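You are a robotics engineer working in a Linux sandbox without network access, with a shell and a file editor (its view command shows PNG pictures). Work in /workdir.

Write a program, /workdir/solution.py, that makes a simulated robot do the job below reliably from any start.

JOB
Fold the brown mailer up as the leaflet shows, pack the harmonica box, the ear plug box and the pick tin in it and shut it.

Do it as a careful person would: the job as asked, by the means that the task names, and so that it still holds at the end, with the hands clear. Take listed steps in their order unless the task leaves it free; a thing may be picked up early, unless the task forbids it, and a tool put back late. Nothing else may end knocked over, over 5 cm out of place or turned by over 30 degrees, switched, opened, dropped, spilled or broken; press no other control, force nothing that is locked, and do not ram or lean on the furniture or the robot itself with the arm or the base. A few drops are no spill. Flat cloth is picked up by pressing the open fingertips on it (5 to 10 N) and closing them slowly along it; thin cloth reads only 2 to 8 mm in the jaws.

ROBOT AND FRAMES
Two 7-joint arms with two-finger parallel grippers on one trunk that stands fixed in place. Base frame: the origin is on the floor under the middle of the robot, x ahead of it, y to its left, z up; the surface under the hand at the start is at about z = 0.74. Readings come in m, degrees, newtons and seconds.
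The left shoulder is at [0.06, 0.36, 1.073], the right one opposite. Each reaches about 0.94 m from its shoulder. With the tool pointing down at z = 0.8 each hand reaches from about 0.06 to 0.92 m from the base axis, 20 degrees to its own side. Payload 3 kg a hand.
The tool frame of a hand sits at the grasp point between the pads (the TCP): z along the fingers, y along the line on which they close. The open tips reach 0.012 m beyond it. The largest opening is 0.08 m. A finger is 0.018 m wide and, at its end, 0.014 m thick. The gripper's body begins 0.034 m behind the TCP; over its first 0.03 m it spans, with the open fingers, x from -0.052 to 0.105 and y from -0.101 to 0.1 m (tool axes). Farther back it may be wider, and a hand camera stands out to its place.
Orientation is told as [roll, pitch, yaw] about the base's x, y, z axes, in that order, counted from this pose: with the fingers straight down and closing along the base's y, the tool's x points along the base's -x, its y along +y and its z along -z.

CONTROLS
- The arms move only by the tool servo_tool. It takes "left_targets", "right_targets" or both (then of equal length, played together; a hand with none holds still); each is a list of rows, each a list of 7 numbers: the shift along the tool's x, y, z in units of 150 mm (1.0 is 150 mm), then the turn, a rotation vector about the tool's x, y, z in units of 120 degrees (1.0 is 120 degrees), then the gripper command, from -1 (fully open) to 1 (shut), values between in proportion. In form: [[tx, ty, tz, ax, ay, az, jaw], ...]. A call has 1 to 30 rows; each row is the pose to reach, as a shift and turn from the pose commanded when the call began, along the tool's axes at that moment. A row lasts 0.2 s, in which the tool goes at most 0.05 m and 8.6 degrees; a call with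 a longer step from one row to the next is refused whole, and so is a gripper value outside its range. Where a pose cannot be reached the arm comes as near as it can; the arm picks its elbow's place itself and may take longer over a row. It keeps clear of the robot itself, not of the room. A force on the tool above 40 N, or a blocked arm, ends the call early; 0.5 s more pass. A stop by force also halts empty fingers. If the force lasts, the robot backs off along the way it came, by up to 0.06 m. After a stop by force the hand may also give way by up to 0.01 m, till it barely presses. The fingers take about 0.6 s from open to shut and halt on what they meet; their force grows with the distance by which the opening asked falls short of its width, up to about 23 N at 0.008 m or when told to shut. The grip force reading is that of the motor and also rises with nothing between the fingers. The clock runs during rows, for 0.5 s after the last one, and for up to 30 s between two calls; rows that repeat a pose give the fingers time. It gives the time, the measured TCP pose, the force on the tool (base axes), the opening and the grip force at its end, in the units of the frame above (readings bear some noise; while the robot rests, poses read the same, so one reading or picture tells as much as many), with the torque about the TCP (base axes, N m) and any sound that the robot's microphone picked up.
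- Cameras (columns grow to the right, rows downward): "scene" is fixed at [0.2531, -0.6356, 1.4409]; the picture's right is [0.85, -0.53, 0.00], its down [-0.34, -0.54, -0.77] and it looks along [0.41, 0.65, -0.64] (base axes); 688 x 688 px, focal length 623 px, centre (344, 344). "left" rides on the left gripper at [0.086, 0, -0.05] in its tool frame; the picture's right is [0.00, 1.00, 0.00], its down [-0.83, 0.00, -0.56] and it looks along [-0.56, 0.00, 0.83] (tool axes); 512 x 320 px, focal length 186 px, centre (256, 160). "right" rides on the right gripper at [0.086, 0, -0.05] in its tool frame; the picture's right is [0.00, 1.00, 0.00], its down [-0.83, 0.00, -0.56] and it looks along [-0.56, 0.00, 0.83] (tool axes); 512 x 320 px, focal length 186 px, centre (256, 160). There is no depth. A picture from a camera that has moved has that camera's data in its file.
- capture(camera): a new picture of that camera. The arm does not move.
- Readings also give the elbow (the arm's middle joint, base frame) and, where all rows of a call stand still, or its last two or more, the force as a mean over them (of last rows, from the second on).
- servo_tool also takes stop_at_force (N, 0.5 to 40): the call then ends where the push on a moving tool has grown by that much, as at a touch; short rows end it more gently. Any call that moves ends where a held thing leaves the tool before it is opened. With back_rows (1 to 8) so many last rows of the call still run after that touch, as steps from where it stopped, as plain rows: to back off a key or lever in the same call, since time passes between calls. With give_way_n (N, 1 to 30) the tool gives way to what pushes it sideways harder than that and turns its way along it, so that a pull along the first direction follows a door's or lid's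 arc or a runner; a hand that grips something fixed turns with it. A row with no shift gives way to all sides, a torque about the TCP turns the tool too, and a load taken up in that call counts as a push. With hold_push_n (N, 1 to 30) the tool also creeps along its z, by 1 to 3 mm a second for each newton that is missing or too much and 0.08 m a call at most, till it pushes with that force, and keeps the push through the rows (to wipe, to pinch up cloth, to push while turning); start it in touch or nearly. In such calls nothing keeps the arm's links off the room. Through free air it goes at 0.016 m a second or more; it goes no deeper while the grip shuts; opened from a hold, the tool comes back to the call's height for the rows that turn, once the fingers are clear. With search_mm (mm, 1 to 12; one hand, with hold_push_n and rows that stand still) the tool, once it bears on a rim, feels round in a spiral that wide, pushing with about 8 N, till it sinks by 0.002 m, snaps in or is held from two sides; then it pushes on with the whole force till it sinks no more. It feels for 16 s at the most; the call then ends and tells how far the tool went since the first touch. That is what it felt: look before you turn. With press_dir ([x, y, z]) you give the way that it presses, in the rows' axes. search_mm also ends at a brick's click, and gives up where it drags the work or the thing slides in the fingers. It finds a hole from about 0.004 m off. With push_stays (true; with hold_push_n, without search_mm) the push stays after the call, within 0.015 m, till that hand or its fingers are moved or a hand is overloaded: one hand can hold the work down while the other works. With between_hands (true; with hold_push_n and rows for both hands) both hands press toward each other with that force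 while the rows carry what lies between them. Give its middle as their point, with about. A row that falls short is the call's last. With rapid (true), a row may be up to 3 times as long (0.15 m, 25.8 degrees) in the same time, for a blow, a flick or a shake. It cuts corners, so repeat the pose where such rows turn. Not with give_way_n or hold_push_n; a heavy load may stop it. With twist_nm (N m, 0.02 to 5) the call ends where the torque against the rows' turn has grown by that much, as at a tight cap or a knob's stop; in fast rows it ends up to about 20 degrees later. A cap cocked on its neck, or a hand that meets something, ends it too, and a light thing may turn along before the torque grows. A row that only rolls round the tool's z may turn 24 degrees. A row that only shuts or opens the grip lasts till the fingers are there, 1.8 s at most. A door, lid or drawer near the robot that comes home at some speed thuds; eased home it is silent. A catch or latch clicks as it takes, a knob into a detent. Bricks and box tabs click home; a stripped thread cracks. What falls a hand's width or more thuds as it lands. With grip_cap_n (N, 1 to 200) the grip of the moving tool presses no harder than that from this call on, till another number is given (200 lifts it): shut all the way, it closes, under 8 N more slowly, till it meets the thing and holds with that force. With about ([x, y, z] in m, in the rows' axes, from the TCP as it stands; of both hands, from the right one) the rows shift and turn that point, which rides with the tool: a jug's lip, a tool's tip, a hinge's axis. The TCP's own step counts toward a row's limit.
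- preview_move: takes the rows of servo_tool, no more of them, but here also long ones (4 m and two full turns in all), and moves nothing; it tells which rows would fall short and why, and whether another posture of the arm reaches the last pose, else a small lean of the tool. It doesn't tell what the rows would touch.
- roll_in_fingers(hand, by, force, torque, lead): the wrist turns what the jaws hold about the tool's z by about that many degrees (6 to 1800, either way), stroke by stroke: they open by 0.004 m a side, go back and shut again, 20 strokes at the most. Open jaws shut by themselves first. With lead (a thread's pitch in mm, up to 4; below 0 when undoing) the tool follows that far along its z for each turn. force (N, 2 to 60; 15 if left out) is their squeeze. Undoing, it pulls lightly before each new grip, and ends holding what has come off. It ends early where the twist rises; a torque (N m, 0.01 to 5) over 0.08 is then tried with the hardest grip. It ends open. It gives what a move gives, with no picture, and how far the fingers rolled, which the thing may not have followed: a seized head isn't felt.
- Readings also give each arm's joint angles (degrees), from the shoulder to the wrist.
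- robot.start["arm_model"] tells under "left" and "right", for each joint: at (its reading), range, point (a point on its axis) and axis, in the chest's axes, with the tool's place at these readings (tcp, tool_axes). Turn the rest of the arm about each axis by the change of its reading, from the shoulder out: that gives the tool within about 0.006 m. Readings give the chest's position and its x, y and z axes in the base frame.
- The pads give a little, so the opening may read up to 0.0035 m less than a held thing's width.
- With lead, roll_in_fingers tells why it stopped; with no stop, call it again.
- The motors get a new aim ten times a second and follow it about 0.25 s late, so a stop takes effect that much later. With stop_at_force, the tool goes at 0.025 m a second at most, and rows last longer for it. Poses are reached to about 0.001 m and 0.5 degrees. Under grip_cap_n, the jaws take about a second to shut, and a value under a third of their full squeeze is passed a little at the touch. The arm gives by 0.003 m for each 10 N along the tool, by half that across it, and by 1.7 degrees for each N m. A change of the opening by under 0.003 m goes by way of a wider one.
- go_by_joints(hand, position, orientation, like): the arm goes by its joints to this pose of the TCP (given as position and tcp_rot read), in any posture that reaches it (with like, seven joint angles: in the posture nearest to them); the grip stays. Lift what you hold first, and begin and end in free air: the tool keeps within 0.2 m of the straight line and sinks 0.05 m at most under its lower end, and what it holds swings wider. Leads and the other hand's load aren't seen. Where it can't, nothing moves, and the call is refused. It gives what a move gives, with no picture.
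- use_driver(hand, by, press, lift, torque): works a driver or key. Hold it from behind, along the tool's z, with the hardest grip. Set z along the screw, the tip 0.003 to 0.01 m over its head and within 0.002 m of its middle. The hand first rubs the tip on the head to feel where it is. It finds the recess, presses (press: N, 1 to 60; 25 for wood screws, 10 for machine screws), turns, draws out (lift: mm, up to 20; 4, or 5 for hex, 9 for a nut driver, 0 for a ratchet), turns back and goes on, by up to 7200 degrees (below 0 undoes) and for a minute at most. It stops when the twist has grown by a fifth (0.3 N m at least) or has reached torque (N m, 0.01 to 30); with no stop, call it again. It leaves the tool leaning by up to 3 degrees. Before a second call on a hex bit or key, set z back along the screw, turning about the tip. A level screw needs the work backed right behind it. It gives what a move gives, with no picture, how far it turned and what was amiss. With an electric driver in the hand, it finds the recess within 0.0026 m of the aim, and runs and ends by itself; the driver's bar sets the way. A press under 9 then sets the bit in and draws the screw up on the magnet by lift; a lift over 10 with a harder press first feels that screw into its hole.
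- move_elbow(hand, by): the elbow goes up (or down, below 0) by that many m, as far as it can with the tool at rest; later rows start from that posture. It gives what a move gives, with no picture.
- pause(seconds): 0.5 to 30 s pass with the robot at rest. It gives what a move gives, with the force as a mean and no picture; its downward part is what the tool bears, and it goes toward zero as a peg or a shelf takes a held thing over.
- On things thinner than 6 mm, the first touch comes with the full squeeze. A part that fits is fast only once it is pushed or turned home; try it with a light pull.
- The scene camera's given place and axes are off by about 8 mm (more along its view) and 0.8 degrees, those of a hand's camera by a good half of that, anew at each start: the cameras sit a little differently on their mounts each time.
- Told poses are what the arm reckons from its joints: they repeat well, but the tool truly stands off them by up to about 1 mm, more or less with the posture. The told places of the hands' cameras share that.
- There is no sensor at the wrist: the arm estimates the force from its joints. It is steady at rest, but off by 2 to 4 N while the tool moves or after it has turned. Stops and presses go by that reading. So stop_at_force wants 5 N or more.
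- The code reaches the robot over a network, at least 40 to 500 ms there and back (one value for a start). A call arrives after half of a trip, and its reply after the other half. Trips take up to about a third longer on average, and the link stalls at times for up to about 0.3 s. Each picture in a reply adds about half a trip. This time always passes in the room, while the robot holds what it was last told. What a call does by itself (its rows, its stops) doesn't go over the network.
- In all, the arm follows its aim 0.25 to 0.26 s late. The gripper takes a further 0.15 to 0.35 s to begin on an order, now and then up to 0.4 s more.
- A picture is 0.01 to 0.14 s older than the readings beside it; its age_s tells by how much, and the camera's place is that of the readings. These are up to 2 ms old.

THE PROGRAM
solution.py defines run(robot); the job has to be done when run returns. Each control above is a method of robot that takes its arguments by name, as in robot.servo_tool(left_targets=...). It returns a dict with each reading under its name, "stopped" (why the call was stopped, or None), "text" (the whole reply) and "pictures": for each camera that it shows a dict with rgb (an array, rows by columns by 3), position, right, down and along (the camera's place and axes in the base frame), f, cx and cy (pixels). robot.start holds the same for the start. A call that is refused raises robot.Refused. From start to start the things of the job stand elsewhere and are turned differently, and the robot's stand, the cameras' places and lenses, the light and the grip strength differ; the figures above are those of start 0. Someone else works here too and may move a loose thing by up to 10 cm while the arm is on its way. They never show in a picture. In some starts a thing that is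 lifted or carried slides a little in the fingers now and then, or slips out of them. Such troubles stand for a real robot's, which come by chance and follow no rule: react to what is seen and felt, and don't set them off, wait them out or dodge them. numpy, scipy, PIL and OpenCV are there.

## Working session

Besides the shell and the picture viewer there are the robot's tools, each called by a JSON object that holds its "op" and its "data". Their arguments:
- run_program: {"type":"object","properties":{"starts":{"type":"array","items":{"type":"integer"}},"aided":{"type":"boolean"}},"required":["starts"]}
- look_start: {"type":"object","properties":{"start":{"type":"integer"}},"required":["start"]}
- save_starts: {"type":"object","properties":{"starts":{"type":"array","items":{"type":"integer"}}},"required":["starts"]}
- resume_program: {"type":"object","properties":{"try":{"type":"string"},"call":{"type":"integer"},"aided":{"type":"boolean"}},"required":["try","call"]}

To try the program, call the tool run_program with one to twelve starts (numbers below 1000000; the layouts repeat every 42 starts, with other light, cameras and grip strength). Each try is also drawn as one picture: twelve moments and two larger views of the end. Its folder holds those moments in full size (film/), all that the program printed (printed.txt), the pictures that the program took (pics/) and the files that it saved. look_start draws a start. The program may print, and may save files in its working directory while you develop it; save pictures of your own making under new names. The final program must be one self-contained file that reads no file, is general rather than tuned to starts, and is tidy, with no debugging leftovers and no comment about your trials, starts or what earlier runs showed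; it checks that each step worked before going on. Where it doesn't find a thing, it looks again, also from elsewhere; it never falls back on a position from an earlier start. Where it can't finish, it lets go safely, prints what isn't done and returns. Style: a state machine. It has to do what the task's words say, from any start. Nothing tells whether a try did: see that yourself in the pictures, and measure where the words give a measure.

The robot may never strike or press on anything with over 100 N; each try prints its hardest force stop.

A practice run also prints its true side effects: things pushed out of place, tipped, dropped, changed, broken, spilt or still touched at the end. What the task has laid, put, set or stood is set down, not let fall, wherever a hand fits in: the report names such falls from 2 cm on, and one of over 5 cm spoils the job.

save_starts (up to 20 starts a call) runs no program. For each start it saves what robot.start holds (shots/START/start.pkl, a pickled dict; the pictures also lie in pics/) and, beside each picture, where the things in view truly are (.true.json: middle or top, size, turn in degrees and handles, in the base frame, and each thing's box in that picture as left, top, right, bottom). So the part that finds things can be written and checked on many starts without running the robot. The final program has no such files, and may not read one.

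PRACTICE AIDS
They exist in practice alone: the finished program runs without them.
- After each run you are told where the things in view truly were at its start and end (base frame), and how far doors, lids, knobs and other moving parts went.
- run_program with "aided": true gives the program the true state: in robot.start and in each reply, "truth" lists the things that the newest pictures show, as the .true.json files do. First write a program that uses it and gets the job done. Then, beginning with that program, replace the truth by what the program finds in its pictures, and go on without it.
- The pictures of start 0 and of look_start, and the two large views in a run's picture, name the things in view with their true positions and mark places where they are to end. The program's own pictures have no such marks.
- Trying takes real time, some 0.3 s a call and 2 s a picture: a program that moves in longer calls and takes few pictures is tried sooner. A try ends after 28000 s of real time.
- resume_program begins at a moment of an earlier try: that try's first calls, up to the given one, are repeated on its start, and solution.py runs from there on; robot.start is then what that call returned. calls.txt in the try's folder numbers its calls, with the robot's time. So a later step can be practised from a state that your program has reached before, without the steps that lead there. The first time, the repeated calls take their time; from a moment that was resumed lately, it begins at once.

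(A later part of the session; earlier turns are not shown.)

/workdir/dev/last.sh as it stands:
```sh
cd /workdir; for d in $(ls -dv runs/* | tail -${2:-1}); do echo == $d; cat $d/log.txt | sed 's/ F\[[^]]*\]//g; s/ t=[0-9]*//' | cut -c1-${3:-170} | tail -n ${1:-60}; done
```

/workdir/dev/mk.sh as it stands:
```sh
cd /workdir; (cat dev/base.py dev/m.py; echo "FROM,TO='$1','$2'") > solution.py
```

```bash
cd /workdir; cat dev/m.py
```

```text
PIV={'FW':(-49,0),'BW':(49,0),'LO':(0,88.2),'LT':(0,161.3),'LI':(0,168.1),'RO':(0,-88.2),'RT':(0,-161.3),'RI':(0,-168.1)}
def frame(A):
    T={t['name']:t for t in A.last['truth']}; P=[];Q=[]
    for k,v in SH.items():
        t=T.get('brown mailer '+k)
        if t and v in PIV and 'pivot' in t and t['pivot'][2]<.745 and not (v[1]=='I' and t['now']>5): P.append(complex(*PIV[v])); Q.append(complex(*t['pivot'][:2])*1000)
    if len(P)<3:
        c=np.array(A.T['brown mailer']['centre'])*1000; c[2]=740
        return c,rz(A.T['brown mailer']['yaw']+90)
    P,Q=np.array(P),np.array(Q); r=((Q-Q.mean())*(P-P.mean()).conj()).sum(); r/=abs(r); c=Q.mean()-r*P.mean()
    return np.array([c.real,c.imag,740]),rz(np.degrees(np.angle(r)))
def side(s,lean,cam=1): return rx(-s*lean)@rz(90*s*cam)@R0
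def tips(gap): return np.array([(x,f*(gap/2+y),12.) for f in (1,-1) for x in(-8.7,8.7) for y in(0,13.5)])
def unit(a): return np.array([cosd(a),sind(a)])
def hand(sd): return 'left' if sd>0 else 'right'
def span(a,b,step): return np.linspace(a,b,2+int(abs(b-a)/step))
STAGES=['look0','front','place','back1','back2','ears_r','wall_r','lock_r','lid_back','ears_l','wall_l']
class Job:
    def __init__(s,robot):
        s.A=A=Arms(Rec(robot)); s.robot=robot
        if 'brown mailer' in A.T: s.locate()
    def locate(s): s.c,s.M=frame(s.A)
    def ang(s,n): return s.A.T['brown mailer '+{v:k for k,v in SH.items()}[n]]['now']
    def way(s,p,R,at=(0,0,12),gap=None,**k):
        return Way(s.c+s.M@(np.array(p,float)-R@np.array(at,float)),s.M@R,gap,**k)
    def low(s,p,R,gap,**k):
        dz=(tips(gap)@R.T)[:,2].min()-(R@[0,0,12.])[2]
        return s.way((p[0],p[1],p[2]-dz),R,gap=gap,**k)
    def by(s,h,d,**k): return Way(s.A.p[h]+s.M@np.array(d,float),**k)
    def up(s,h,dz=130): s.A.go(h,s.by(h,(0,0,10),v=5),s.by(h,(0,0,dz),v=30),free=True)
    def lag(s,h): return s.M.T@(s.A.meas(h)[0]-s.A.p[h])
    def park(s,sd,R=None): s.A.go(hand(sd),s.way((-70,sd*260,210),side(sd,15,-1) if R is None else R),free=True)
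    def look(s,h='left',p=(-60,80,170)):
        Rd=ry(30)@R0; s.A.go(h,Way(campose(s.c+s.M@p,Rd),Rd),free=True); s.A.snap(h); s.locate(); print(angs(s.A,True))
    def look0(s): s.A.go('right',Way([450,-300,1050],R0,0)); s.look()
    def fw(s,sd,a,r=0,gap=None,tilt=None,dz=0,phi=0,**k):
        y,lean,r0=s.gs; R=ry((a if tilt is None else tilt)-90)@side(sd,lean,-1); H=np.array([49,0,1.5]); r+=r0
        p=np.array([-49-r*cosd(a),sd*y,1.5+r*sind(a)+dz])
        return s.way(H+ry(phi)@(p-H),ry(phi)@R,gap=gap,**k)
    def carry(s,sd,*goals):
        W=[]; a=np.degrees(np.arctan2(s.M[1,0],s.M[0,0])); q=np.array([*s.c[:2],a])
        for g in goals:
            for u in np.linspace(0,1,2+int(max(np.linalg.norm((g-q)[:2])/12,abs(g[2]-q[2])/3)))[1:]:
                v=q+(g-q)*u; s.c=np.array([*v[:2],s.c[2]]); s.M=rz(v[2]); W.append(s.fw(sd,s.f,dz=1))
            q=np.array(g,float)
        s.A.go(hand(sd),*W,s.fw(sd,s.f)); log(s.A,'carried',hand(sd)[0]); s.locate()
    def place(s):
        s.A.go('left',s.way((0,300,200),rz(-120)@R0),free=True)
        s.off=np.array(s.A.T.get('folded blue baby shirt',{'centre':[.545,-.295]})['centre'][:2])*1000-[545,-295]
        s.carry(-1,np.array([*(s.off+[480,250]),0]))
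    def hold(s,h,x,y,R,gap,z=3,depth=8,via=None):
        s.A.go(h,s.low((x,y,z+110) if via is None else via,R,gap),s.low((x,y,z+8),R,gap,v=25),free=True)
        w=s.low((x,y,z-depth),R,gap,v=1.5); w.p[0]-=depth*.25
        s.A.go(h,s.low((x,y,z+1.5),R,gap,v=3),w); log(s.A,'hold',h[0])
    def front(s,itf=4,top=138):
        A=s.A; h='right'
        s.hold('left',18,48,ry(20)@rz(-179)@R0,50)
        R=side(-1,22,-1); at=(-np.sign(R[2,0])*8.7,np.sign(R[0,1])*12.8,12)
        y=-15; P=lambda x,z,**k:s.way((-49-x,y,z),R,at=at,gap=0,**k)
        L=73.4; z=1.3
        A.go(h,s.way((-135,-190,130),R,gap=0),s.way((-135,-100,50),R),P(L+9,30),P(L+9,6,v=15),free=True)
        A.go(h,P(L+7,3.5,v=3),P(L+3,z,v=1),P(L-itf,z,v=1)); log(A,'touch')
        r=L-itf; y+=s.lag(h)[1]
        arc=lambda a,r,dz=0,**k:P(r*cosd(a)+1.5*sind(a),dz+1.5+r*sind(a)-1.5*cosd(a),**k)
        A.go(h,*[arc(a,r-a/25,z) for a in np.linspace(0,36,16)]); log(A,'lift')
        A.go(h,arc(36,L+8,z,v=5),P(L+9,20,v=10),free=True); y=-80; s.locate()
        A.go(h,P(L+9,20),P(L+7,3,v=6),P(L-5,3,v=2),*[P((L-3)*cosd(a+12),3+(L-3)*(sind(a+12)-sind(12))) for a in np.linspace(0,33,10)]); log(A,'lift2')
        A.go(h,arc(55,L,-14,v=5),arc(70,L,-16,v=6),*[arc(a,56,v=7) for a in np.linspace(90,top,5)]); log(A,'over')
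        A.go(h,*[arc(a,58,v=10) for a in np.linspace(top,90,4)],P(70,60,v=10),P(70,100,v=20),free=True); log(A,'rel'); s.locate()
        s.grip(-1); s.up('left'); s.locate()
    def grip(s,sd,gs=(64,22,48)):
        s.gs=gs; A=s.A; h=hand(sd); s.locate(); a=s.ang('FW'); s.f=t=max(a,62)
        A.go(h,s.fw(sd,a,60,50,t),s.fw(sd,a,0,50,t,v=15),free=True)
        A.go(h,s.fw(sd,a,0,14,t,rows=3),s.fw(sd,t,0,0,rows=3)); log(A,'grip',h[0]); s.locate()
    def ungrip(s,sd):
        s.A.go(hand(sd),Way(gap=50,rows=3),s.fw(sd,s.f,60,v=15),free=True)
    def swing(s,sd,a,dz=-5):
        s.A.go(hand(sd),*[s.fw(sd,a,dz=dz,v=6) for a in span(s.f,a,6)]); s.f=a; log(s.A,f'fw{a}',hand(sd)[0])
    def back1(s,top=88):
        A=s.A
        s.hold('left',98,62,ry(20)@rx(-18)@rz(-179)@R0,0,depth=6)
        f=lambda p:s.f-p*.4
        A.go('right',*[s.fw(-1,f(p),phi=p,v=8) for p in span(0,top,6)]); log(A,'swung')
        A.go('right',*[s.fw(-1,f(p),phi=p,v=10) for p in span(top,44,6)]); log(A,'eased')
        A.go('left',s.by('left',(0,0,10),v=5),s.by('left',(0,20,90),v=30),s.by('left',(-40,200,150)),free=True)
        A.go('right',*[s.fw(-1,f(p),phi=p,v=10 if p>3 else 3) for p in span(44,0,6)]); log(A,'down'); s.locate()
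    def back2(s,top=142):
        A=s.A; h='left'
        R=rz(8)@side(1,55,1); b=s.ang('BW')
        P=lambda b,y=55,n=22,r=195,**k:s.way((49+r*cosd(b)+n*sind(b),y,1.5+r*sind(b)-n*cosd(b)),R,gap=0,**k)
        A.go(h,s.way((150,220,150),R,gap=0),P(b,130,20),P(b,85,34,v=15),P(b,55,34,v=10),P(b+3,v=10),free=True); log(A,'under')
        s.ungrip(-1)
        s.locate(); s.hold('right',5,-182,side(-1,15,-1),40,depth=7); s.locate()
        for b0,b1 in ((b,60),(60,90),(90,top)):
            A.go(h,*[P(b,r=np.interp(b,[30,90],[195,183]),v=20) for b in span(b0,b1,8)]); log(A,f'b{b1}')
        A.go(h,*[P(b,r=183,v=30) for b in span(top,52,10)],P(52,200,r=183),free=True); log(A,'rel')
        A.go('right',s.by('right',(0,0,8),v=4),s.by('right',(-40,0,125),v=25),free=True)
    def back_ear(s,sd,top):
        A=s.A; h=hand(sd); R=side(sd,70,1); z=35; s.locate(); back=z/np.tan(np.radians(s.ang('BW'))); sg=np.sign(R[0,1])
        def Q(x,y,g,dz=0,**k): return s.way((x,sd*y,z+dz),R,at=(0,sg*g/2,12),gap=g,**k)
        def P(e,**k):
            rho=np.interp(e,[0,90,150],[37,33,27]); xh=49+back*np.interp(e,[60,100],[0,.7])
            return Q(xh-rho*sind(e)-np.interp(e,[85,110],[0,13.5]),84.8+rho*cosd(e),np.interp(e,[20,70],[44,0]),**k)
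        x0=49+1.4*back+12
        A.go(h,s.way((-40,sd*200,170),side(sd,15,-1)),s.way((-30,sd*200,170),side(sd,15,1)),Q(30,180,44,60),Q(x0,150,44,v=25),Q(x0,122,44,v=10),free=True); log(A,'behind',h[0])
        for a,b in ((0,30),(30,60),(60,90),(90,120),(120,top)):
            A.go(h,*[P(e,v=6) for e in span(a,b,12)]); log(A,f'e{b}',h[0])
        A.go(h,*[P(e,v=8) for e in span(top,95,15)],Q(10,125,0,v=12),Q(0,200,0,60),free=True); log(A,'rel',h[0])
    def front_ear(s,sd,top=124,lean=20):
        A=s.A; h=hand(sd); R=side(sd,lean,-1); s.locate()
        P=lambda e,rho=33,z=42,**k:s.way((-49+rho*sind(e),sd*(84.8+rho*cosd(e)),z),R,gap=0,**k)
        A.go(h,P(-55,45,110),P(-55,45,v=20),free=True)
        for a,b in ((-30,60),(60,100),(100,top)):
            A.go(h,*[P(e,v=8) for e in np.linspace(a,b,5)]); log(A,f'ear{b}',h[0])
        A.go(h,P(100,v=8),P(70,v=8),P(40,v=8),P(30,40,110,v=20),free=True); log(A,'rel',h[0])
    def ears_r(s):
        s.park(1); s.grip(1); s.swing(1,90); s.front_ear(-1,108); s.back_ear(-1,130); s.park(-1,R0)
    def ears_l(s):
        s.front_ear(1,124,28); s.back_ear(1,155); s.park(1,R0)
    def wall(s,sd,x=0,pivot=135):
        A=s.A; h=hand(sd); o=hand(-sd); s.locate(); s.tx=x
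        def L(q,gap=0,**k): return s.way((x,sd*q[0],q[1]),rx(-sd*28)@R0,at=(0,-sd*(gap/2+13.5 if gap else 12.8),12),gap=gap,**k)
        A.go(h,L((262,150)),L((262,32),v=25),free=True)
        w=s.fw(-sd,s.f); H=s.c+s.M@[0,-sd*pivot,0]
        T=lambda t,**k:Way(H+s.M@rx(sd*t)@s.M.T@(w.p-H),s.M@rx(sd*t)@s.M.T@w.R,**k)
        A.go(o,T(0),T(16,w=3)); log(A,'raised')
        A.go(h,L((218,32),v=10)); log(A,'under')
        A.go(o,T(0,w=3),s.fw(-sd,s.f,dz=-5,v=2)); log(A,'lowered')
        A.go(h,*[L((88.2+151*cosd(a)-9,151*sind(a)-18),g,v=10) for a,g in ((28,0),(36,0),(45,10),(55,20),(65,34),(75,34),(86,34))]); log(A,'upright',h[0])
        s.swing(-sd,90); s.locate()
        LT=lambda b,r:np.array([88.2,74.6])+r*unit(90+b)+1.5*unit(b)
        A.go(h,L((94,108),34,v=8),*[L(LT(b,33),34,v=4) for b in span(0,100,14)]); log(A,'rolled',h[0])
        A.go(h,*[s.top(sd,z,g,l,v=3,w=4,rows=3) for z,l,g in ((55,22,34),(50,14,32),(44,6,30),(38,0,28),(38,0,20))]); log(A,'down',h[0])
        A.go(h,*[s.top(sd,z,g,rows=4) for z,g in ((41,15),(44,12),(47,9),(50,6))],Way(gap=0,rows=2)); log(A,'wedge',h[0])
        A.go(h,s.top(sd,44,0,v=3),s.top(sd,44,13,rows=3)); log(A,'loose',h[0])
    def top(s,sd,z,g,lean=0,**k): return s.way((s.tx,sd*89.7,z),rx(-sd*lean)@R0,at=(0,sd*max(g,9)/2,12),gap=g,**k)
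    def wall_r(s): s.swing(1,72); s.wall(-1)
    def press(s,sd):
        A=s.A; h=hand(sd)
        A.go(h,s.top(sd,31,0,v=4,rows=3),grip_cap_n=200); log(A,'pinch',h[0])
        for z in (26,23,21,19.5):
            rep=A.go(h,s.top(sd,z,0,v=1.5)); log(A,f'z{z}',h[0])
            if 'click' in rep['text']: break
        A.go(h,s.top(sd,29,0,v=3)); log(A,'locked',h[0])
    def untop(s,sd): s.A.go(hand(sd),Way(gap=30,rows=3),s.top(sd,110,30,v=20),free=True)
    def lock_r(s):
        A=s.A; h='left'; s.tx=-12; A.go('right',s.top(-1,44,15,v=6),s.top(-1,35,13,v=3),s.top(-1,27,13,v=1.5)); log(A,'palm'); s.ungrip(1); log(A,'fwfree'); s.locate(); b=s.ang('BW'); R=side(1,55,1)
        P=lambda b,y=102,n=15,r=115,**k:s.way((49+r*cosd(b)+n*sind(b),y,1.5+r*sind(b)-n*cosd(b)),R,gap=0,**k)
        s.park(1); A.go(h,s.way((-30,240,180),side(1,15,1)),P(b,175,35),P(b,n=35,v=15),free=True)
        for b0,b1 in ((b,80),(80,90),(90,96)): A.go(h,*[P(b,v=10) for b in span(b0,b1,8)]); log(A,f'pushed{b1}')
        A.go('right',Way(gap=0,rows=2),grip_cap_n=7); log(A,'clamp')
        A.go(h,P(80,v=15),P(80,190),free=True); log(A,'rel'); s.locate()
        R=side(1,40,1); P=lambda x,y=45,z=60,**k:s.way((x-13,y,z),R,gap=0,**k)
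        A.go(h,P(-85,190,120),P(-85,z=110),P(-80,v=15),free=True)
        for x in (-56,-52,-49): A.go(h,P(x,v=4)); log(A,f'x{x}')
        s.press(-1)
        A.go(h,P(-70,v=10),P(-70,100,130),free=True); log(A,'rel')
    def lid_back(s):
        A=s.A; h='left'; s.locate(); R=side(1,60,1)
        P=lambda b,y=52,n=22,r=120,**k:s.way((49+r*sind(b)-n*cosd(b),y,74.6+r*cosd(b)+n*.4*sind(b)),R,gap=0,**k)
        A.go(h,P(-25,140),P(-10,v=20),free=True)
        for b0,b1 in ((0,30),(30,60),(60,100)): A.go(h,*[P(b,v=20) for b in span(b0,b1,10)]); log(A,f'b{b1}','l')
        A.go(h,*[P(b,v=30) for b in span(100,25,12)],P(25,190),free=True); log(A,'rel','l')
        A.go(h,s.way((-30,240,180),side(1,15,1))); s.park(1)
    def wall_l(s):
        s.untop(-1); s.park(-1); s.grip(-1,(47,33,52)); s.swing(-1,90); s.wall(1,pivot=90)
        s.A.go('left',s.top(1,35,13,v=3)); s.press(1)
def run(robot):
    J=Job(robot)
    for n in STAGES[STAGES.index(FROM):STAGES.index(TO)+1]: print('--',n); getattr(J,n)()
```

```bash
cd /workdir; cat dev/sim.py; cat dev/ls.py; cat dev/tools.py; cat dev/pics.py
```

```text
"""My own rough stand-in for the robot, for planning motions."""
import numpy as np, mujoco, cv2, sys, pickle
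from scipy.spatial.transform import Rotation as Rot
from scipy.spatial import ConvexHull
sys.path.insert(0,'/workdir/dev')
import tools
R0=np.diag([-1.,1.,-1.])
def rmat(v): return Rot.from_rotvec(v).as_matrix()
def rvec(R): return Rot.from_matrix(R).as_rotvec()
def rect(x0,x1,y0,y1): return [(x0,y0),(x1,y0),(x1,y1),(x0,y1)]
# name: parent, pivot, axis, crease length, outline
PAN={'base':(None,(0,0),None,0,rect(-49,49,-88.2,88.2)),
 'FW':('base',(-49,0),(0,1,0),170,rect(-123,-49,-86,86)),
 'BW':('base',(49,0),(0,-1,0),170,rect(49,122.1,-86,86)),
 'LID':('BW',(122.1,0),(0,-1,0),154,rect(122.1,216.6,-78,78)),
 'TF':('LID',(216.6,0),(0,-1,0),144,[(216.6,-72),(257,-72),(275,-65),(282,-47),(282,47),(275,65),(257,72),(216.6,72)])}
for n,s in(('L',1),('R',-1)):
    m=lambda P,sx=1:[(sx*x,s*y) for x,y in P]
    ear=[(52.5,84.8),(119.5,84.8),(119,104),(104,129),(56,129),(52.5,125)]
    PAN[n+'FE']=('FW',(-86,s*84.8),(s,0,0),67,m(ear,-1))
    PAN[n+'BE']=('BW',(86,s*84.8),(s,0,0),67,m(ear))
    PAN[n+'O']=('base',(0,s*88.2),(s,0,0),100,m(rect(-50.5,50.5,88.2,161.3)))
    PAN[n+'T']=(n+'O',(0,s*161.3),(s,0,0),101,m(rect(-46,46,161.3,168.1)))
    PAN[n+'I']=(n+'T',(0,s*168.1),(s,0,0),92,m([(-46,168.1),(46,168.1),(43,239.3),(-43,239.3)]))
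    PAN[n+'W']=('LID',(168,s*77.2),(s,0,0),84,m([(126,77.2),(209,77.2),(186,140.5),(165,140.5),(146,121),(133,100)]))
LONG={'FW':'front wall','BW':'back wall','LID':'lid','TF':'tuck flap'}
for n,w in(('L','left'),('R','right')):
    LONG.update({n+'FE':w+' front ear',n+'BE':w+' back ear',n+'O':w+' outer wall',n+'T':w+' wall top',n+'I':w+' inner wall',n+'W':w+' lid wing'})
def slab(P,t=1.5): return np.array([(x,y,z) for x,y in P for z in(-t,t)],float)
def stack(L): return np.array([(sx*x,y,z) for z,x,y0,y1 in L for sx in(-1,1) for y in(y0,y1)],float)
def cyl(r,z0,z1,n=12): return np.array([(r*np.cos(a),r*np.sin(a),z) for a in np.arange(n)*2*np.pi/n for z in(z0,z1)])
def box(c,h,R=np.eye(3)): return np.array([(a,b,d) for a in(-1,1) for b in(-1,1) for d in(-1,1)])*h@R.T+c
Rs=rmat([0,np.radians(55),0])
HAND={'body':stack([(-34,17,-92,92),(-40,21,-101,100),(-85,26,-103,100),(-104,31,-96,70)]),'l7':cyl(44,-108,-290),
 'pilot':stack([(-108,22,-88,0),(-140,22,-88,0)]),
 'blk':box([-40,0,-65],[12,16,21]),'cam':box([86,0,-50],[14,14,14],Rs),'stalk':box([52,0,-74],[5,5,35],Rs)}
FING={'tip':stack([(12,8.7,0,13.5),(-6,8.8,0,14.5)]),'root':stack([(-6,8.8,8,14.5),(-27,10.5,17,26),(-36,10.5,17,26)])}
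ITEMS={'harmonica box':(106,32,22,.08,(40,70,170)),'ear plug box':(68,48,18,.03,(40,150,70)),'pick tin':(61,37,17,.03,(200,40,40))}
class Refused(Exception): pass
def fk(mod,q):
    R=np.eye(3); t=np.zeros(3); P=[];Ax=[]
    for p,a,d in zip(mod['point'],mod['axis'],np.radians(np.array(q)-mod['at'])):
        p=np.array(p);a=np.array(a); P.append(R@p+t); Ax.append(R@a)
        r=rmat(a*d); t=t+R@(p-r@p); R=R@r
    o=np.array([0,0,1.073])
    return R@mod['tcp']+t+o,R@np.array(mod['tool_axes']).T,np.array(P)+o,np.array(Ax)
def ik(mod,q,p,R):
    rg=np.array(mod['range']); q=np.array(q,float); mid=rg.mean(1); hw=(rg[:,1]-rg[:,0])/2
    for it in range(40):
        t,Rc,P,Ax=fk(mod,q); e=np.r_[p-t,0.3*rvec(R@Rc.T)]
        if it>1 and np.abs(e).max()<3e-4: break
        J=np.vstack([np.cross(Ax,t-P).T,0.3*Ax.T]); Ji=J.T@np.linalg.inv(J@J.T+1e-4*np.eye(6))
        u=(q-mid)/hw; g=-(0.02*u*[0,0,1,0,.5,0,0]+0.08*u**7) if it<3 else 0*u
        q=np.clip(q+np.clip(np.degrees(Ji@e+(np.eye(7)-Ji@J)@g),-12,12),rg[:,0],rg[:,1])
    return q,np.linalg.norm(e)
from scipy.spatial import cKDTree
def cloud(V,step):
    H=ConvexHull(V); out=[]
    for a,b,c in V[H.simplices]:
        n=int(max(np.linalg.norm(a-b),np.linalg.norm(a-c),np.linalg.norm(b-c))/step)+1
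        out+=[a+(b-a)*i/n+(c-a)*j/n for i in range(n+1) for j in range(n+1-i)]
    out=np.array(out); return out[np.unique(np.round(out/step),axis=0,return_index=True)[1]]/1000
CL={k:cloud(V,14) for k,V in {**HAND,'tip':box([0,0,-11],[9,20,23]),'wrist':cyl(52,-125,50),'fore':cyl(55,0,390)}.items()}; CN=np.concatenate([[k]*len(v) for k,v in CL.items()])
def zto(z): z=z/np.linalg.norm(z); x=np.cross(z,[.3,.1,.9]); x/=np.linalg.norm(x); return np.array([x,np.cross(z,x),z])
def armcloud(mod,q):
    t,R,P,Ax=fk(mod,q)
    return np.vstack([v@zto(Ax[5])+P[5] if k=='wrist' else v@zto(P[3]-P[5])+P[5] if k=='fore' else v@R.T+t for k,v in CL.items()])
def clearance(mod,q):
    a,b=armcloud(mod['left'],q['left']),armcloud(mod['right'],q['right']); d,j=cKDTree(a).query(b,distance_upper_bound=.06); i=d.argmin()
    return (d[i]*1000,CN[j[i]]+'/'+CN[i]) if d[i]<1 else (60,'')
class Sim:
    Refused=Refused
    def __init__(s,start=1,pose=None,mu_f=0.6,mu_c=0.5,mu_t=0.55,kk=1.0,angles=None,lock=(),items=True,noslip=3):
        T=tools.truth(start); st=tools.start(start); s.mod=st['arm_model']; s.kk=kk
        s.meshes={}; s.col={}
        def geom(name,V,col,cls,mass=None):
            s.meshes[name]=V/1000; s.col[name]=col
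            return f'<geom name="{name}" type="mesh" mesh="{name}" class="{cls}"'+(f' mass="{mass}"' if mass else '')+'/>'
        def body(n):
            par,pv,ax,L,P=PAN[n]; V=slab(P)-[*pv,0]
            g=geom(n,V,(190,145,95),'card',max(ConvexHull(P).volume*0.5e-6,5e-4))+''.join(body(k) for k in PAN if PAN[k][0]==n)
            if par is None: return g
            d=(np.array(pv)-PAN[par][1])/1000
            return f'<body name="{n}" pos="{d[0]} {d[1]} 0"><joint name="{n}" axis="{ax[0]} {ax[1]} {ax[2]}" range="-60 {138 if n in ("FW","BW") else 152}" damping="{L*3e-5}" armature="2e-5" frictionloss="{L*1e-5}"/>{g}</body>'
        if pose is None: pose=(*T['brown mailer']['centre'][:2],T['brown mailer']['yaw']+90)
        sh=np.array(T.get('folded blue baby shirt',{'centre':[.545,-.295,.77]})['centre']); s.off=off=sh-[.545,-.295,.77]
        x=f'<body name="base" pos="{pose[0]} {pose[1]} 0.7415" euler="0 0 {pose[2]}"><freejoint name="base"/>{body("base")}</body>'
        s.boxes={}
        def sbox(n,c,h,col,cls='table',e=''):
            s.boxes[n]=np.array(h); s.col[n]=col
            return f'<geom name="{n}" type="box" pos="{c[0]} {c[1]} {c[2]}" size="{h[0]} {h[1]} {h[2]}" class="{cls}" {e}/>'
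        x+='<geom name="table" type="plane" pos="0 0 0.74" size="2 2 .1" class="table"/>'
        x+=sbox('tabletop',off+[.655,-.3,.72],[.3,.73,.0195],(225,195,130),e='contype="0" conaffinity="0"')
        x+=sbox('shirts',off+[.55,-.295,.76],[.093,.083,.02],(70,120,170))+sbox('leaflet',off+[.775,-.225,.873],[.004,.21,.15],(230,230,230),e='euler="0 28 0"')
        x+=sbox('roomwall',off+[1.0,0,1.2],[.02,1,.46],None)
        for n,(a,b,c,m,col) in ITEMS.items():
            if items and n in T:
                t=T[n]; x+=f'<body name="{n}" pos="{t["centre"][0]} {t["centre"][1]} {0.74+c/2000}" euler="0 0 {t["yaw"]}"><freejoint name="{n}"/>'+sbox(n,[0,0,0],np.array([a,b,c])/2000,col,'card',f'mass="{m}"')+'</body>'
        eq=''
        for h in('left','right'):
            H=h[0]; p=st[h+'_position']
            x+=f'<body name="{h}" pos="{p[0]} {p[1]} {p[2]}" quat="0 0 1 0" gravcomp="1"><freejoint name="{h}"/><inertial pos="0 0 0" mass="3" diaginertia=".03 .03 .03"/>'
            for k,V in HAND.items(): x+=geom(H+'.'+k,V,(50,50,50) if k in('cam','stalk','blk') else (225,225,240) if h=='left' else (240,225,225),'hand')
            for sg,f in((1,'p'),(-1,'m')):
                x+=f'<body name="{H}{f}" gravcomp="1"><joint name="{H}{f}" type="slide" axis="0 {sg} 0" range="0 0.0402" damping="60" armature="0.3"/>'+''.join(geom(f'{H}.{k}{f}',V*[1,sg,1],(60,60,60) if k=='tip' else (170,170,170),'finger',.01) for k,V in FING.items())+'</body>'
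            x+='</body>'; eq+=f'<joint joint1="{H}p" joint2="{H}m" solref="0.004 1"/>'
            x+=f'<body name="{H}w" mocap="true" pos="0 {2 if H=="l" else -2} 2">'+geom(H+'.wrist',cyl(52,-125,50),(200,200,200),'arm'+H)+'</body>'
            x+=f'<body name="{H}f" mocap="true" pos="1 {2 if H=="l" else -2} 2">'+geom(H+'.fore',cyl(55,0,390),(200,200,200),'arm'+H)+'</body>'
        ex=''.join(f'<exclude body1="{a}" body2="{b}"/>' for h in('left','right') for a,b in((h[0]+'p',h[0]+'m'),(h,h[0]+'w'),(h,h[0]+'f')))
        xml=f'''<mujoco><option timestep="0.002" integrator="implicitfast" cone="elliptic" impratio="5" noslip_iterations="{noslip}"/>
<default><geom solref="0.005 1" solimp="0.97 0.995 0.001"/><default class="card"><geom friction="{mu_c}"/></default><default class="table"><geom friction="{mu_t}" priority="1"/></default>
<default class="hand"><geom friction="0.6" priority="2"/></default><default class="arml"><geom friction="0.6"/></default><default class="armr"><geom friction="0.6"/></default><default class="finger"><geom friction="{mu_f}" priority="2"/></default></default>
<asset>{''.join(f'<mesh name="{n}" vertex="{" ".join("%.5f"%v for v in V.ravel())}"/>' for n,V in s.meshes.items())}</asset>
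<worldbody>{x}</worldbody><contact>{ex}</contact><equality>{eq}{''.join(f'<connect name="{n}lock" body1="{n}I" body2="base" anchor="0 {sg*.073} 0" active="false" solref="0.02 1"/>' for n,sg in(("L",1),("R",-1)))}</equality></mujoco>'''
        s.m=m=mujoco.MjModel.from_xml_string(xml); s.d=d=mujoco.MjData(m)
        for n,sg in(('L',1),('R',-1)): m.eq_data[m.eq(n+'lock').id,3:6]=[0,sg*.0814,0]
        s.names=[n for n in PAN if n!='base']; s.jid=[m.joint(n).id for n in s.names]; s.qa=m.jnt_qposadr[s.jid]; s.L=np.array([PAN[n][3] for n in s.names]); s.mx=np.zeros(16); s.rest=np.zeros(16)
        for n,v in (angles or {}).items():
            i=s.names.index(n); v=v if isinstance(v,tuple) else (v,v/.6+14); d.qpos[s.qa[i]]=np.radians(v[0]); s.mx[i]=v[1]; s.rest[i]=.59*max(0,v[1]-14)
        for n in lock: d.eq_active[m.eq(n+'lock').id]=1
        s.cmd={h:[np.array(st[h+'_position']),R0.copy(),0.08] for h in('left','right')}; s.q={h:np.array(s.mod[h]['at']) for h in s.cmd}; s.cap={h:23 for h in s.cmd}
        s.F={h:np.zeros(3) for h in s.cmd}; s.con={}; s.near=(60,''); s.sound=[]; s.frames=[]
        s.hid={h:(m.body(h).id,m.jnt_dofadr[m.joint(h).id],m.jnt_qposadr[m.joint(h[0]+'p').id],m.jnt_dofadr[m.joint(h[0]+'p').id]) for h in s.cmd}
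        for h,(b,v,_,_) in s.hid.items(): m.dof_damping[v:v+3]=130; m.dof_damping[v+3:v+6]=2
        s.gn=[m.geom(i).name for i in range(m.ngeom)]
        mujoco.mj_forward(m,d); s.play({},0.3); s.con={}; s.start=s.reply(); s.start['arm_model']=s.mod
    def play(s,tg,dur):
        m,d=s.m,s.d; n=max(1,int(round(dur/0.004))); a={h:[c[0].copy(),c[1].copy(),c[2]] for h,c in s.cmd.items()}
        qs={}; dq=np.zeros(3); f6=np.zeros(6)
        for h in s.cmd:
            t=tg.get(h,a[h]); q0=np.roll(Rot.from_matrix(a[h][1]).as_quat(),1); q1=np.roll(Rot.from_matrix(t[1]).as_quat(),1)
            qs[h]=(a[h][0],t[0]-a[h][0],q0,q1*np.sign(q0@q1)-q0,t[2]); s.cmd[h]=list(t)
            if h in tg or d.time==0:
                s.q[h],e=ik(s.mod[h],s.q[h],t[0],t[1])
                if e>2e-3: s.con[(h,'UNREACH')]=max(s.con.get((h,'UNREACH'),0),e*1000)
                _,_,P,Ax=fk(s.mod[h],s.q[h])
                for k,z in(('w',Ax[5]),('f',P[3]-P[5])):
                    i=m.body(h[0]+k).mocapid[0]; d.mocap_pos[i]=P[5]; mujoco.mju_quatZ2Vec(d.mocap_quat[i],z/np.linalg.norm(z))
        if tg: s.near=min(s.near,clearance(s.mod,s.q))
        for i in range(n):
            u=(i+1)/n
            for h,(p0,dp,q0,dqq,g) in qs.items():
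                b,v,fq,fv=s.hid[h]; R=d.xmat[b].reshape(3,3); e=p0+dp*u-d.xpos[b]; z=R[:,2]
                F=e*[2000,1500,2700]; s.F[h]=-F+130*d.qvel[v:v+3]; q=q0+dqq*u; mujoco.mju_normalize4(q); mujoco.mju_subQuat(dq,q,d.xquat[b])
                d.qfrc_applied[v:v+3]=F; d.qfrc_applied[v+3:v+6]=34*dq
                d.qfrc_applied[fv:fv+2]=min(23,max(-s.cap[h],2900*((g if g>1e-4 else -.008)-d.qpos[fq]-d.qpos[fq+1])))
                m.dof_damping[fv:fv+2]=max(60,abs(d.qfrc_applied[fv])/0.067)
            if i%5==0:
                th=np.degrees(d.qpos[s.qa]); s.mx=np.maximum(s.mx,th)
                rg=14+.41*np.maximum(0,s.mx-14); s.rest=np.clip(s.rest,th-rg,th+rg); m.qpos_spring[s.qa]=np.radians(s.rest); m.jnt_stiffness[s.jid]=s.kk*s.L/170*np.interp(s.mx,[14,64,90,150],[.13,.104,.094,.085])/np.radians(rg)
                for k,sg in(('L',1),('R',-1)):
                    e=m.eq(k+'lock').id
                    if not d.eq_active[e]:
                        B=d.body(k+'I'); Z=d.body('base'); tip=(B.xpos+B.xmat.reshape(3,3)[:,1]*sg*.073-Z.xpos)@Z.xmat.reshape(3,3)
                        if tip[1]*sg>.079 and tip[1]*sg<.083 and tip[2]<.005 and max(f[2] for f in s.F.values())>25: d.eq_active[e]=1; s.sound.append('click')
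                tot={}
                for j in range(d.ncon):
                    g1,g2=d.contact.geom[j]; k=tuple(sorted((s.gn[g1],s.gn[g2])))
                    if 'table' in k and '.' not in k[0]: continue
                    mujoco.mj_contactForce(m,d,j,f6); tot[k]=tot.get(k,0)+f6[0]
                for k,f in tot.items(): s.con[k]=max(s.con.get(k,0),f)
            mujoco.mj_step(m,d,2)
    def reply(s,stopped=None):
        d=s.d; r={'stopped':stopped,'text':'t: 0'+('\n'+stopped if stopped else '')+''.join('\nheard: '+x for x in s.sound),'t':d.time,'pictures':{}}
        if s.sound: r['sound']='a click'
        s.sound=[]
        for h,(b,v,fq,fv) in s.hid.items():
            r[h+'_position']=d.xpos[b].round(4).tolist(); r[h+'_tcp_rot']=Rot.from_matrix(d.xmat[b].reshape(3,3)@R0).as_euler('xyz',degrees=True).round(2).tolist()
            r[h+'_wrist_force']=s.F[h].round(1).tolist(); r[h+'_grip_width']=d.qpos[fq]+d.qpos[fq+1]; r[h+'_joint angles']=s.q[h].round(1).tolist(); r[h+'_grasp_force']=max(0,-d.qfrc_applied[fv])
        R=d.body('base').xmat.reshape(3,3)
        T=[{'name':'brown mailer','centre':d.body('base').xpos.tolist(),'yaw':np.degrees(np.arctan2(R[1,0],R[0,0]))-90,'tilt':int(round(np.degrees(np.arccos(min(1,R[2,2])))))}]
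        T+=[{'name':'brown mailer '+LONG[n],'now':float(np.degrees(d.qpos[a])),'pivot':d.body(n).xpos.tolist()} for n,a in zip(s.names,s.qa)]
        for n in ITEMS:
            if n in s.boxes:
                R=d.body(n).xmat.reshape(3,3); T.append({'name':n,'centre':d.body(n).xpos.tolist(),'yaw':np.degrees(np.arctan2(R[1,0],R[0,0])),'tilt':int(round(np.degrees(np.arccos(min(1,R[2,2])))))})
        r['truth']=T; r['contacts']=' '.join(f'{a}~{b}:{f:.0f}' for (a,b),f in s.con.items() if f>(.3 if '.' in a+b else 2) and not ('.tip' in a+b and f>9)); s.con={}
        if s.near[0]<22: r['contacts']+=f' NEAR-{s.near[1]}:{-s.near[0]:.0f}'
        s.near=(60,'')
        return r
    def servo_tool(s,left_targets=None,right_targets=None,stop_at_force=None,grip_cap_n=None):
        P={h:np.array(x) for h,x in(('left',left_targets),('right',right_targets)) if x}; a={h:list(s.cmd[h]) for h in P}; F0=dict(s.F); stop=None
        if grip_cap_n:
            for h in P: s.cap[h]=min(23,grip_cap_n)
        for i in range(len(next(iter(P.values())))):
            tg={h:[a[h][0]+a[h][1]@x[i,:3]*.15,a[h][1]@rmat(np.radians(x[i,3:6]*120)),(1-x[i,6])*.04] for h,x in P.items()}
            mv=max(np.linalg.norm(tg[h][0]-s.cmd[h][0])+np.linalg.norm(rvec(tg[h][1].T@s.cmd[h][1])) for h in P); dg=max(abs(tg[h][2]-s.cmd[h][2]) for h in P)
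            s.play(tg,max(0.2,dg/.08*.7) if mv<1e-6 else 0.2)
            for h in s.cmd:
                if np.linalg.norm(s.F[h])>40 or (stop_at_force and h in P and np.linalg.norm(s.F[h]-F0[h])>stop_at_force): stop=f'stopped in row {i+1} ({h} hand): force; commanded pose'
            if stop:
                for h in P: b=s.hid[h][0]; s.cmd[h][:2]=s.d.xpos[b].copy(),s.d.xmat[b].reshape(3,3).copy()
                break
        s.play({},0.3); return s.reply(stop)
    def dump(s,f): pickle.dump((s.d.qpos.copy(),s.d.eq_active.copy(),s.d.time,s.mx,s.rest,s.cmd,s.q,s.cap,s.d.mocap_pos.copy(),s.d.mocap_quat.copy()),open(f,'wb'))
    def restore(s,f):
        s.d.qpos[:],s.d.eq_active[:],s.d.time,s.mx,s.rest,s.cmd,s.q,s.cap,s.d.mocap_pos[:],s.d.mocap_quat[:]=pickle.load(open(f,'rb'))
        mujoco.mj_forward(s.m,s.d); s.play({},0.1); s.con={}; s.start=s.reply(); s.start['arm_model']=s.mod
    def pause(s,seconds): s.play({},min(seconds,1)); return s.reply()
    def capture(s,camera): r=s.reply(); r['pictures']={camera:None}; return r
    def polys(s,skip=('fore',)):
        if not hasattr(s,'faces'):
            s.faces={n:(V,faces(V)) for n,V in {**s.meshes,**{n:box([0,0,0],h) for n,h in s.boxes.items()}}.items()}
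        out=[]
        for n,(V,F) in s.faces.items():
            if s.col[n] is None or n[2:] in skip: continue
            o=s.d.geom(n) if n in s.boxes else s.d.body(int(s.m.geom(n).bodyid[0])); Wd=V@o.xmat.reshape(3,3).T+o.xpos
            out+=[(Wd[f],s.col[n]) for f in F]
        return out
    def shot(s,label,views=((180,15),(90,10),(215,45)),span=.42,size=330,at=(0,0,.1)):
        B=s.d.body('base'); R=B.xmat.reshape(3,3); a=np.degrees(np.arctan2(R[1,0],R[0,0])); P=s.polys()
        for k,(az,el) in enumerate(views): s.frames.append((render(P,B.xpos+R@at,az+a,el,span,size),label if k==0 else ''))
    def save(s,cols=6,path='/workdir/v/a.png'): tools.sheet([f for f,_ in s.frames],cols,path,[l for _,l in s.frames])
def faces(V):
    H=ConvexHull(V); out=[]; seen=[]
    for e in H.equations:
        if any(np.abs(e-q).max()<1e-5 for q in seen): continue
        seen.append(e); i=np.where(np.abs(V@e[:3]+e[3])<1e-7)[0]; c=V[i]-V[i].mean(0); u=c[0]; w=np.cross(e[:3],u)
        out.append(i[np.argsort(np.arctan2(c@w,c@u))])
    return out
def render(polys,at,az,el,span,size):
    az,el=np.radians([az,el]); e=np.array([np.cos(az)*np.cos(el),np.sin(az)*np.cos(el),np.sin(el)]); r=np.array([-np.sin(az),np.cos(az),0]); C=np.array([r,np.cross(r,e),-e])
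    im=np.full((size,size,3),255,'u1'); zb=np.full((size,size),1e9); Y,X=np.mgrid[:size,:size]
    for P,col in polys:
        Q=(P-at)@C.T*size/span+[size/2,size/2,0]; n=np.cross(Q-Q.mean(0),np.roll(Q,-1,0)-Q.mean(0)).sum(0); n/=np.linalg.norm(n)+1e-12
        if n[2]>-1e-3: continue
        mk=np.zeros((size,size),'u1'); q=np.round(Q[:,:2]).astype('i4'); cv2.fillConvexPoly(mk,q,1); cv2.polylines(mk,[q],True,2); y,x=np.nonzero(mk)
        z=np.clip(Q[0,2]-(n[0]*(x-Q[0,0])+n[1]*(y-Q[0,1]))/n[2],Q[:,2].min(),Q[:,2].max()); ok=z<zb[y,x]; y,x=y[ok],x[ok]; zb[y,x]=z[ok]
        im[y,x]=np.outer(np.where(mk[y,x]==2,.45,1),np.array(col)*(.7+.3*abs(n@[.3,.5,.81])))
    return im
def load(*files):
    g={'__name__':'sol'}; exec(compile(''.join(open('/workdir/dev/'+f).read() for f in files),'sol','exec'),g)
    import builtins; g['print']=builtins.print; return g
# ls.py from:to "simkw" tags [views]
import sys,os; sys.path.insert(0,'/workdir/dev'); os.chdir('/workdir/tmp')
from sim import *
a,b=sys.argv[1].split(':'); kw=eval('dict(%s)'%sys.argv[2]); tags=sys.argv[3].split(',') if len(sys.argv)>3 else []
vk=eval('dict(%s)'%sys.argv[4]) if len(sys.argv)>4 else {}
g=load('base.py','m.py'); S=Sim(**kw)
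if a: S.restore(a+'.st')
J=g['Job'](S); J.A.shot=lambda t:S.shot(t,**vk) if t in tags else None
if a:
    for h,c in S.cmd.items(): J.A.p[h],J.A.R[h],J.A.gap[h]=c[0]*1000,c[1],c[2]*1000
    J.__dict__.update(pickle.load(open(a+'.js','rb')))
L=g['STAGES']
try:
    for i in range(L.index(a) if a else 0,L.index(b)+1):
        print('--',L[i]); getattr(J,L[i])()
        if i+1<len(L): S.dump(L[i+1]+'.st'); pickle.dump({k:v for k,v in J.__dict__.items() if k not in('A','robot')},open(L[i+1]+'.js','wb'))
finally:
    if S.frames: S.save()
import pickle,json,glob,numpy as np,cv2
from PIL import Image
def proj(pic,P):
    d=np.asarray(P,float)-pic['position']; z=d@pic['along']
    return np.stack([pic['cx']+pic['f']*(d@pic['right'])/z,pic['cy']+pic['f']*(d@pic['down'])/z],-1),z
def ortho(pic,c,a,xr,yr,res,z=0.743):
    xs=np.arange(xr[1],xr[0],-res); ys=np.arange(yr[1],yr[0],-res)
    X,Y=np.meshgrid(xs,ys,indexing='ij')
    P=np.stack([c[0]+np.cos(a)*X-np.sin(a)*Y,c[1]+np.sin(a)*X+np.cos(a)*Y,0*X+z],-1)
    uv,d=proj(pic,P); uv[d<0]=-9
    return cv2.remap(pic['rgb'],(uv[...,0]-.5).astype('f4'),(uv[...,1]-.5).astype('f4'),cv2.INTER_CUBIC)
def truth(s):
    T={}
    for f in glob.glob(f'/workdir/shots/{s}/pics/*.true.json'):
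        for t in json.load(open(f))['things']: T[t['name']]=t
    return T
def start(s): return pickle.load(open(f'/workdir/shots/{s}/start.pkl','rb'))
def loadpic(path):
    p={k:(np.array(v) if isinstance(v,list) else v) for k,v in json.load(open(path[:-4]+'.json')).items()}
    p['rgb']=np.array(Image.open(path).convert('RGB')); return p
def sheet(ims,cols,path='/workdir/v/a.png',labels=None):
    h=max(i.shape[0] for i in ims); w=max(i.shape[1] for i in ims)
    rows=-(-len(ims)//cols); out=np.zeros((rows*h,cols*w,3),'u1')
    for k,i in enumerate(ims):
        i=np.ascontiguousarray(i).copy()
        if labels: cv2.putText(i,str(labels[k]),(3,14),0,0.5,(0,0,0),3); cv2.putText(i,str(labels[k]),(3,14),0,0.5,(255,255,0),1)
        out[k//cols*h:k//cols*h+i.shape[0],k%cols*w:k%cols*w+i.shape[1]]=i
    Image.fromarray(out).save(path)
def recs(run):
    out=[]
    with open(run+'/rec.pkl','rb') as f:
        while True:
            try: out.append(pickle.load(f))
            except EOFError: return out
def lastrun(k=-1): return sorted(glob.glob('/workdir/runs/*'),key=lambda s:int(s.split('/')[-1].split('_')[0]))[k]
import sys; sys.path.insert(0,'/workdir/dev')
from tools import *
# pics.py [pattern] [cols] [x0,y0,x1,y1,scale] [run]
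a=sys.argv[1:]+[None]*4
fs=sorted(glob.glob((('/workdir/runs/'+a[3]) if a[3] else lastrun())+'/pics/*'+(a[0] or '')+'*.png')); ims=[np.array(Image.open(f).convert('RGB')) for f in fs]
if a[2] and a[2]!='-':
    x0,y0,x1,y1,k=eval(a[2]); ims=[cv2.resize(i[y0:y1,x0:x1],None,fx=k,fy=k,interpolation=cv2.INTER_CUBIC) for i in ims]
sheet(ims,int(a[1] or 3),labels=[f.split('/')[-1][:-4] for f in fs])
```

View /workdir/start0/pics/000_scene.png

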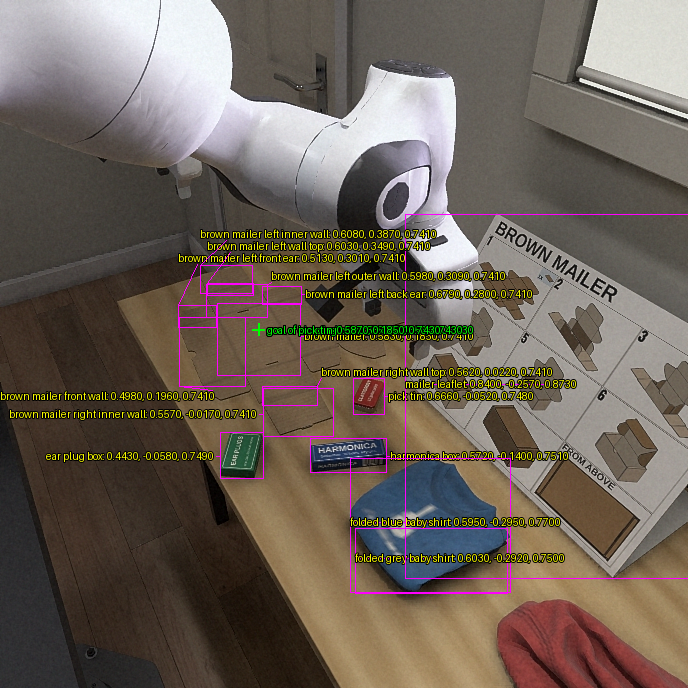

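```bash
cd /workdir; sh dev/mk.sh look0 wall_l
```

```text
(no output)
```

{"op": "run_program", "data": {"starts": [29], "aided": true}}

```text
start 29: the program ran to its end; ended at 60 s after 21 calls; force stops 0; side effects: mailer front is still touched; mailer back is still touched; picture: runs/048_start29/film.png
truly, at the start (base frame, m): brown mailer middle [0.538, 0.136, 0.741], turned -87.0 degrees; harmonica box middle [0.624, -0.142, 0.751], turned 9.0 degrees; brown mailer inside top [0.542, 0.136, 0.743], turned -87.0 degrees; ear plug box middle [0.431, -0.061, 0.749], turned 89.0 degrees; pick tin middle [0.636, -0.048, 0.748], turned -119.0 degrees; brown mailer left outer wall middle [0.531, 0.261, 0.741], turned to -0.0 degrees (shut 90.0, open 0.0); brown mailer left wall top middle [0.529, 0.301, 0.741], turned to 0.0 degrees (shut 90.0, open 0.0); brown mailer left back ear middle [0.616, 0.247, 0.741], turned to 0.0 degrees (shut 90.0, open 0.0); brown mailer left inner wall middle [0.527, 0.339, 0.741], turned to 0.0 degrees (shut 90.0, open 0.0); folded blue baby shirt middle [0.545, -0.295, 0.77], turned -89.0 degrees; brown mailer left front ear middle [0.448, 0.238, 0.741], turned to -0.0 degrees (shut 90.0, open 0.0); brown mailer back wall middle [0.624, 0.141, 0.741], turned to -0.0 degrees (shut 90.0, open 0.0); brown mailer left lid wing middle [0.7, 0.249, 0.741], turned to 0.0 degrees (shut 90.0, open 0.0); folded grey baby shirt middle [0.553, -0.292, 0.75], turned -91.0 degrees; brown mailer front wall middle [0.453, 0.131, 0.741], turned to -0.0 degrees (shut 90.0, open 0.0); brown mailer lid middle [0.707, 0.145, 0.741], turned to -0.0 degrees (shut 90.0, open 0.0)
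truly, at the end (base frame, m): brown mailer middle [0.483, 0.25, 0.763], turned -89.0 degrees; harmonica box middle [0.624, -0.142, 0.751], turned 9.0 degrees; brown mailer inside top [0.487, 0.25, 0.763], turned -89.0 degrees; ear plug box middle [0.431, -0.061, 0.749], turned 89.0 degrees; pick tin middle [0.636, -0.048, 0.748], turned -119.0 degrees; brown mailer right front ear middle [0.433, 0.143, 0.812], turned to -1.4 degrees (shut 90.0, open 0.0); brown mailer left back ear middle [0.563, 0.357, 0.745], turned to 0.5 degrees (shut 90.0, open 0.0); brown mailer back wall middle [0.566, 0.251, 0.745], turned to 11.9 degrees (shut 90.0, open 0.0); brown mailer front wall middle [0.431, 0.249, 0.813], turned to 65.3 degrees (shut 90.0, open 0.0); brown mailer left lid wing middle [0.647, 0.356, 0.742], turned to 0.6 degrees (shut 90.0, open 0.0); brown mailer lid middle [0.65, 0.252, 0.741], turned to 5.4 degrees (shut 90.0, open 0.0); brown mailer right outer wall middle [0.485, 0.125, 0.763], turned to 0.1 degrees (shut 90.0, open 0.0); brown mailer left outer wall middle [0.481, 0.375, 0.763], turned to 0.3 degrees (shut 90.0, open 0.0); brown mailer right wall top middle [0.485, 0.085, 0.763], turned to -0.0 degrees (shut 90.0, open 0.0); brown mailer left wall top middle [0.481, 0.415, 0.763], turned to -0.0 degrees (shut 90.0, open 0.0); brown mailer tuck flap middle [0.73, 0.253, 0.742], turned to -0.0 degrees (shut 90.0, open 0.0)
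truly, parts that move: brown mailer left outer wall turns from 90 (shut) to 0 (open) degrees: -0 at the start, -0 to 0.3 on the way, 0.3 at the end; brown mailer left wall top turns from 90 (shut) to 0 (open) degrees: 0 at the start, 0 to 0 on the way, -0 at the end; brown mailer left back ear turns from 90 (shut) to 0 (open) degrees: 0 at the start, 0 to 0.5 on the way, 0.5 at the end; brown mailer left inner wall turns from 90 (shut) to 0 (open) degrees: 0 at the start, 0 to 0 on the way, -0 at the end; brown mailer left front ear turns from 90 (shut) to 0 (open) degrees: -0 at the start, -1.4 to -0 on the way, -1.4 at the end; brown mailer back wall turns from 90 (shut) to 0 (open) degrees: -0 at the start, -0 to 11.9 on the way, 11.9 at the end; brown mailer left lid wing turns from 90 (shut) to 0 (open) degrees: 0 at the start, 0 to 0.6 on the way, 0.6 at the end; brown mailer front wall turns from 90 (shut) to 0 (open) degrees: -0 at the start, -0 to 135 on the way, 65.3 at the end
```

```bash
cd /workdir; sh dev/last.sh 100 1 150
```

```text
== runs/048_start29
-- look0
FW=-0 BW=-0 LID=-0 LFE=-0 LBE=0 RFE=-0 LO=-0 LT=0 LI=0 RO=-0 LW=0 | 538 136 741 y3 t0
-- front
5 hold L e[1.7 -0.1 7.8] w50 ::  | 538 136 741 y3 t0 
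7 touch L e[1.9 -0.2 7.8] w50 R e[-3.1 -0.6 -0.2] w0 ::  | 538 136 741 y3 t0 
8 lift L e[3.0 -0.4 7.8] w50 R e[-2.7 -0.3 -0.3] w0 :: FW=33 | 539 136 741 y4 t0 
10 lift2 L e[3.4 -0.5 7.8] w50 R e[-3.0 -0.8 0.1] w0 :: FW=41 | 540 136 741 y4 t0 
11 over L e[3.4 -0.5 7.8] w50 R e[-0.4 0.3 1.4] w0 :: FW=135 | 540 136 741 y4 t0 
12 rel L e[3.4 -0.5 7.8] w50 R e[-0.3 -0.2 0.4] w0 :: FW=69 | 540 135 741 y4 t0 
14 grip R e[0.0 -0.4 -0.3] w3 :: FW=68 | 540 135 741 y4 t0 
-- place
17 carried R e[0.5 -0.0 -0.0] w3 :: FW=69 | 480 251 742 y0 t0 
-- back1
19 hold L e[1.0 -0.2 4.1] w0 :: FW=68 | 480 251 742 y0 t0 
NOTE 20 ['right hand OOR: row 9 (row 9: joint 5, 6, 7 at its end (1 is at the shoulder); short by 0.004 m and 1.0 degree']
NOTE 21 ['right hand OOR: row 1 (row 1: joint 5, 6, 7 at its end (1 is at the shoulder); short by 0.006 m and 2.0 degree']
```

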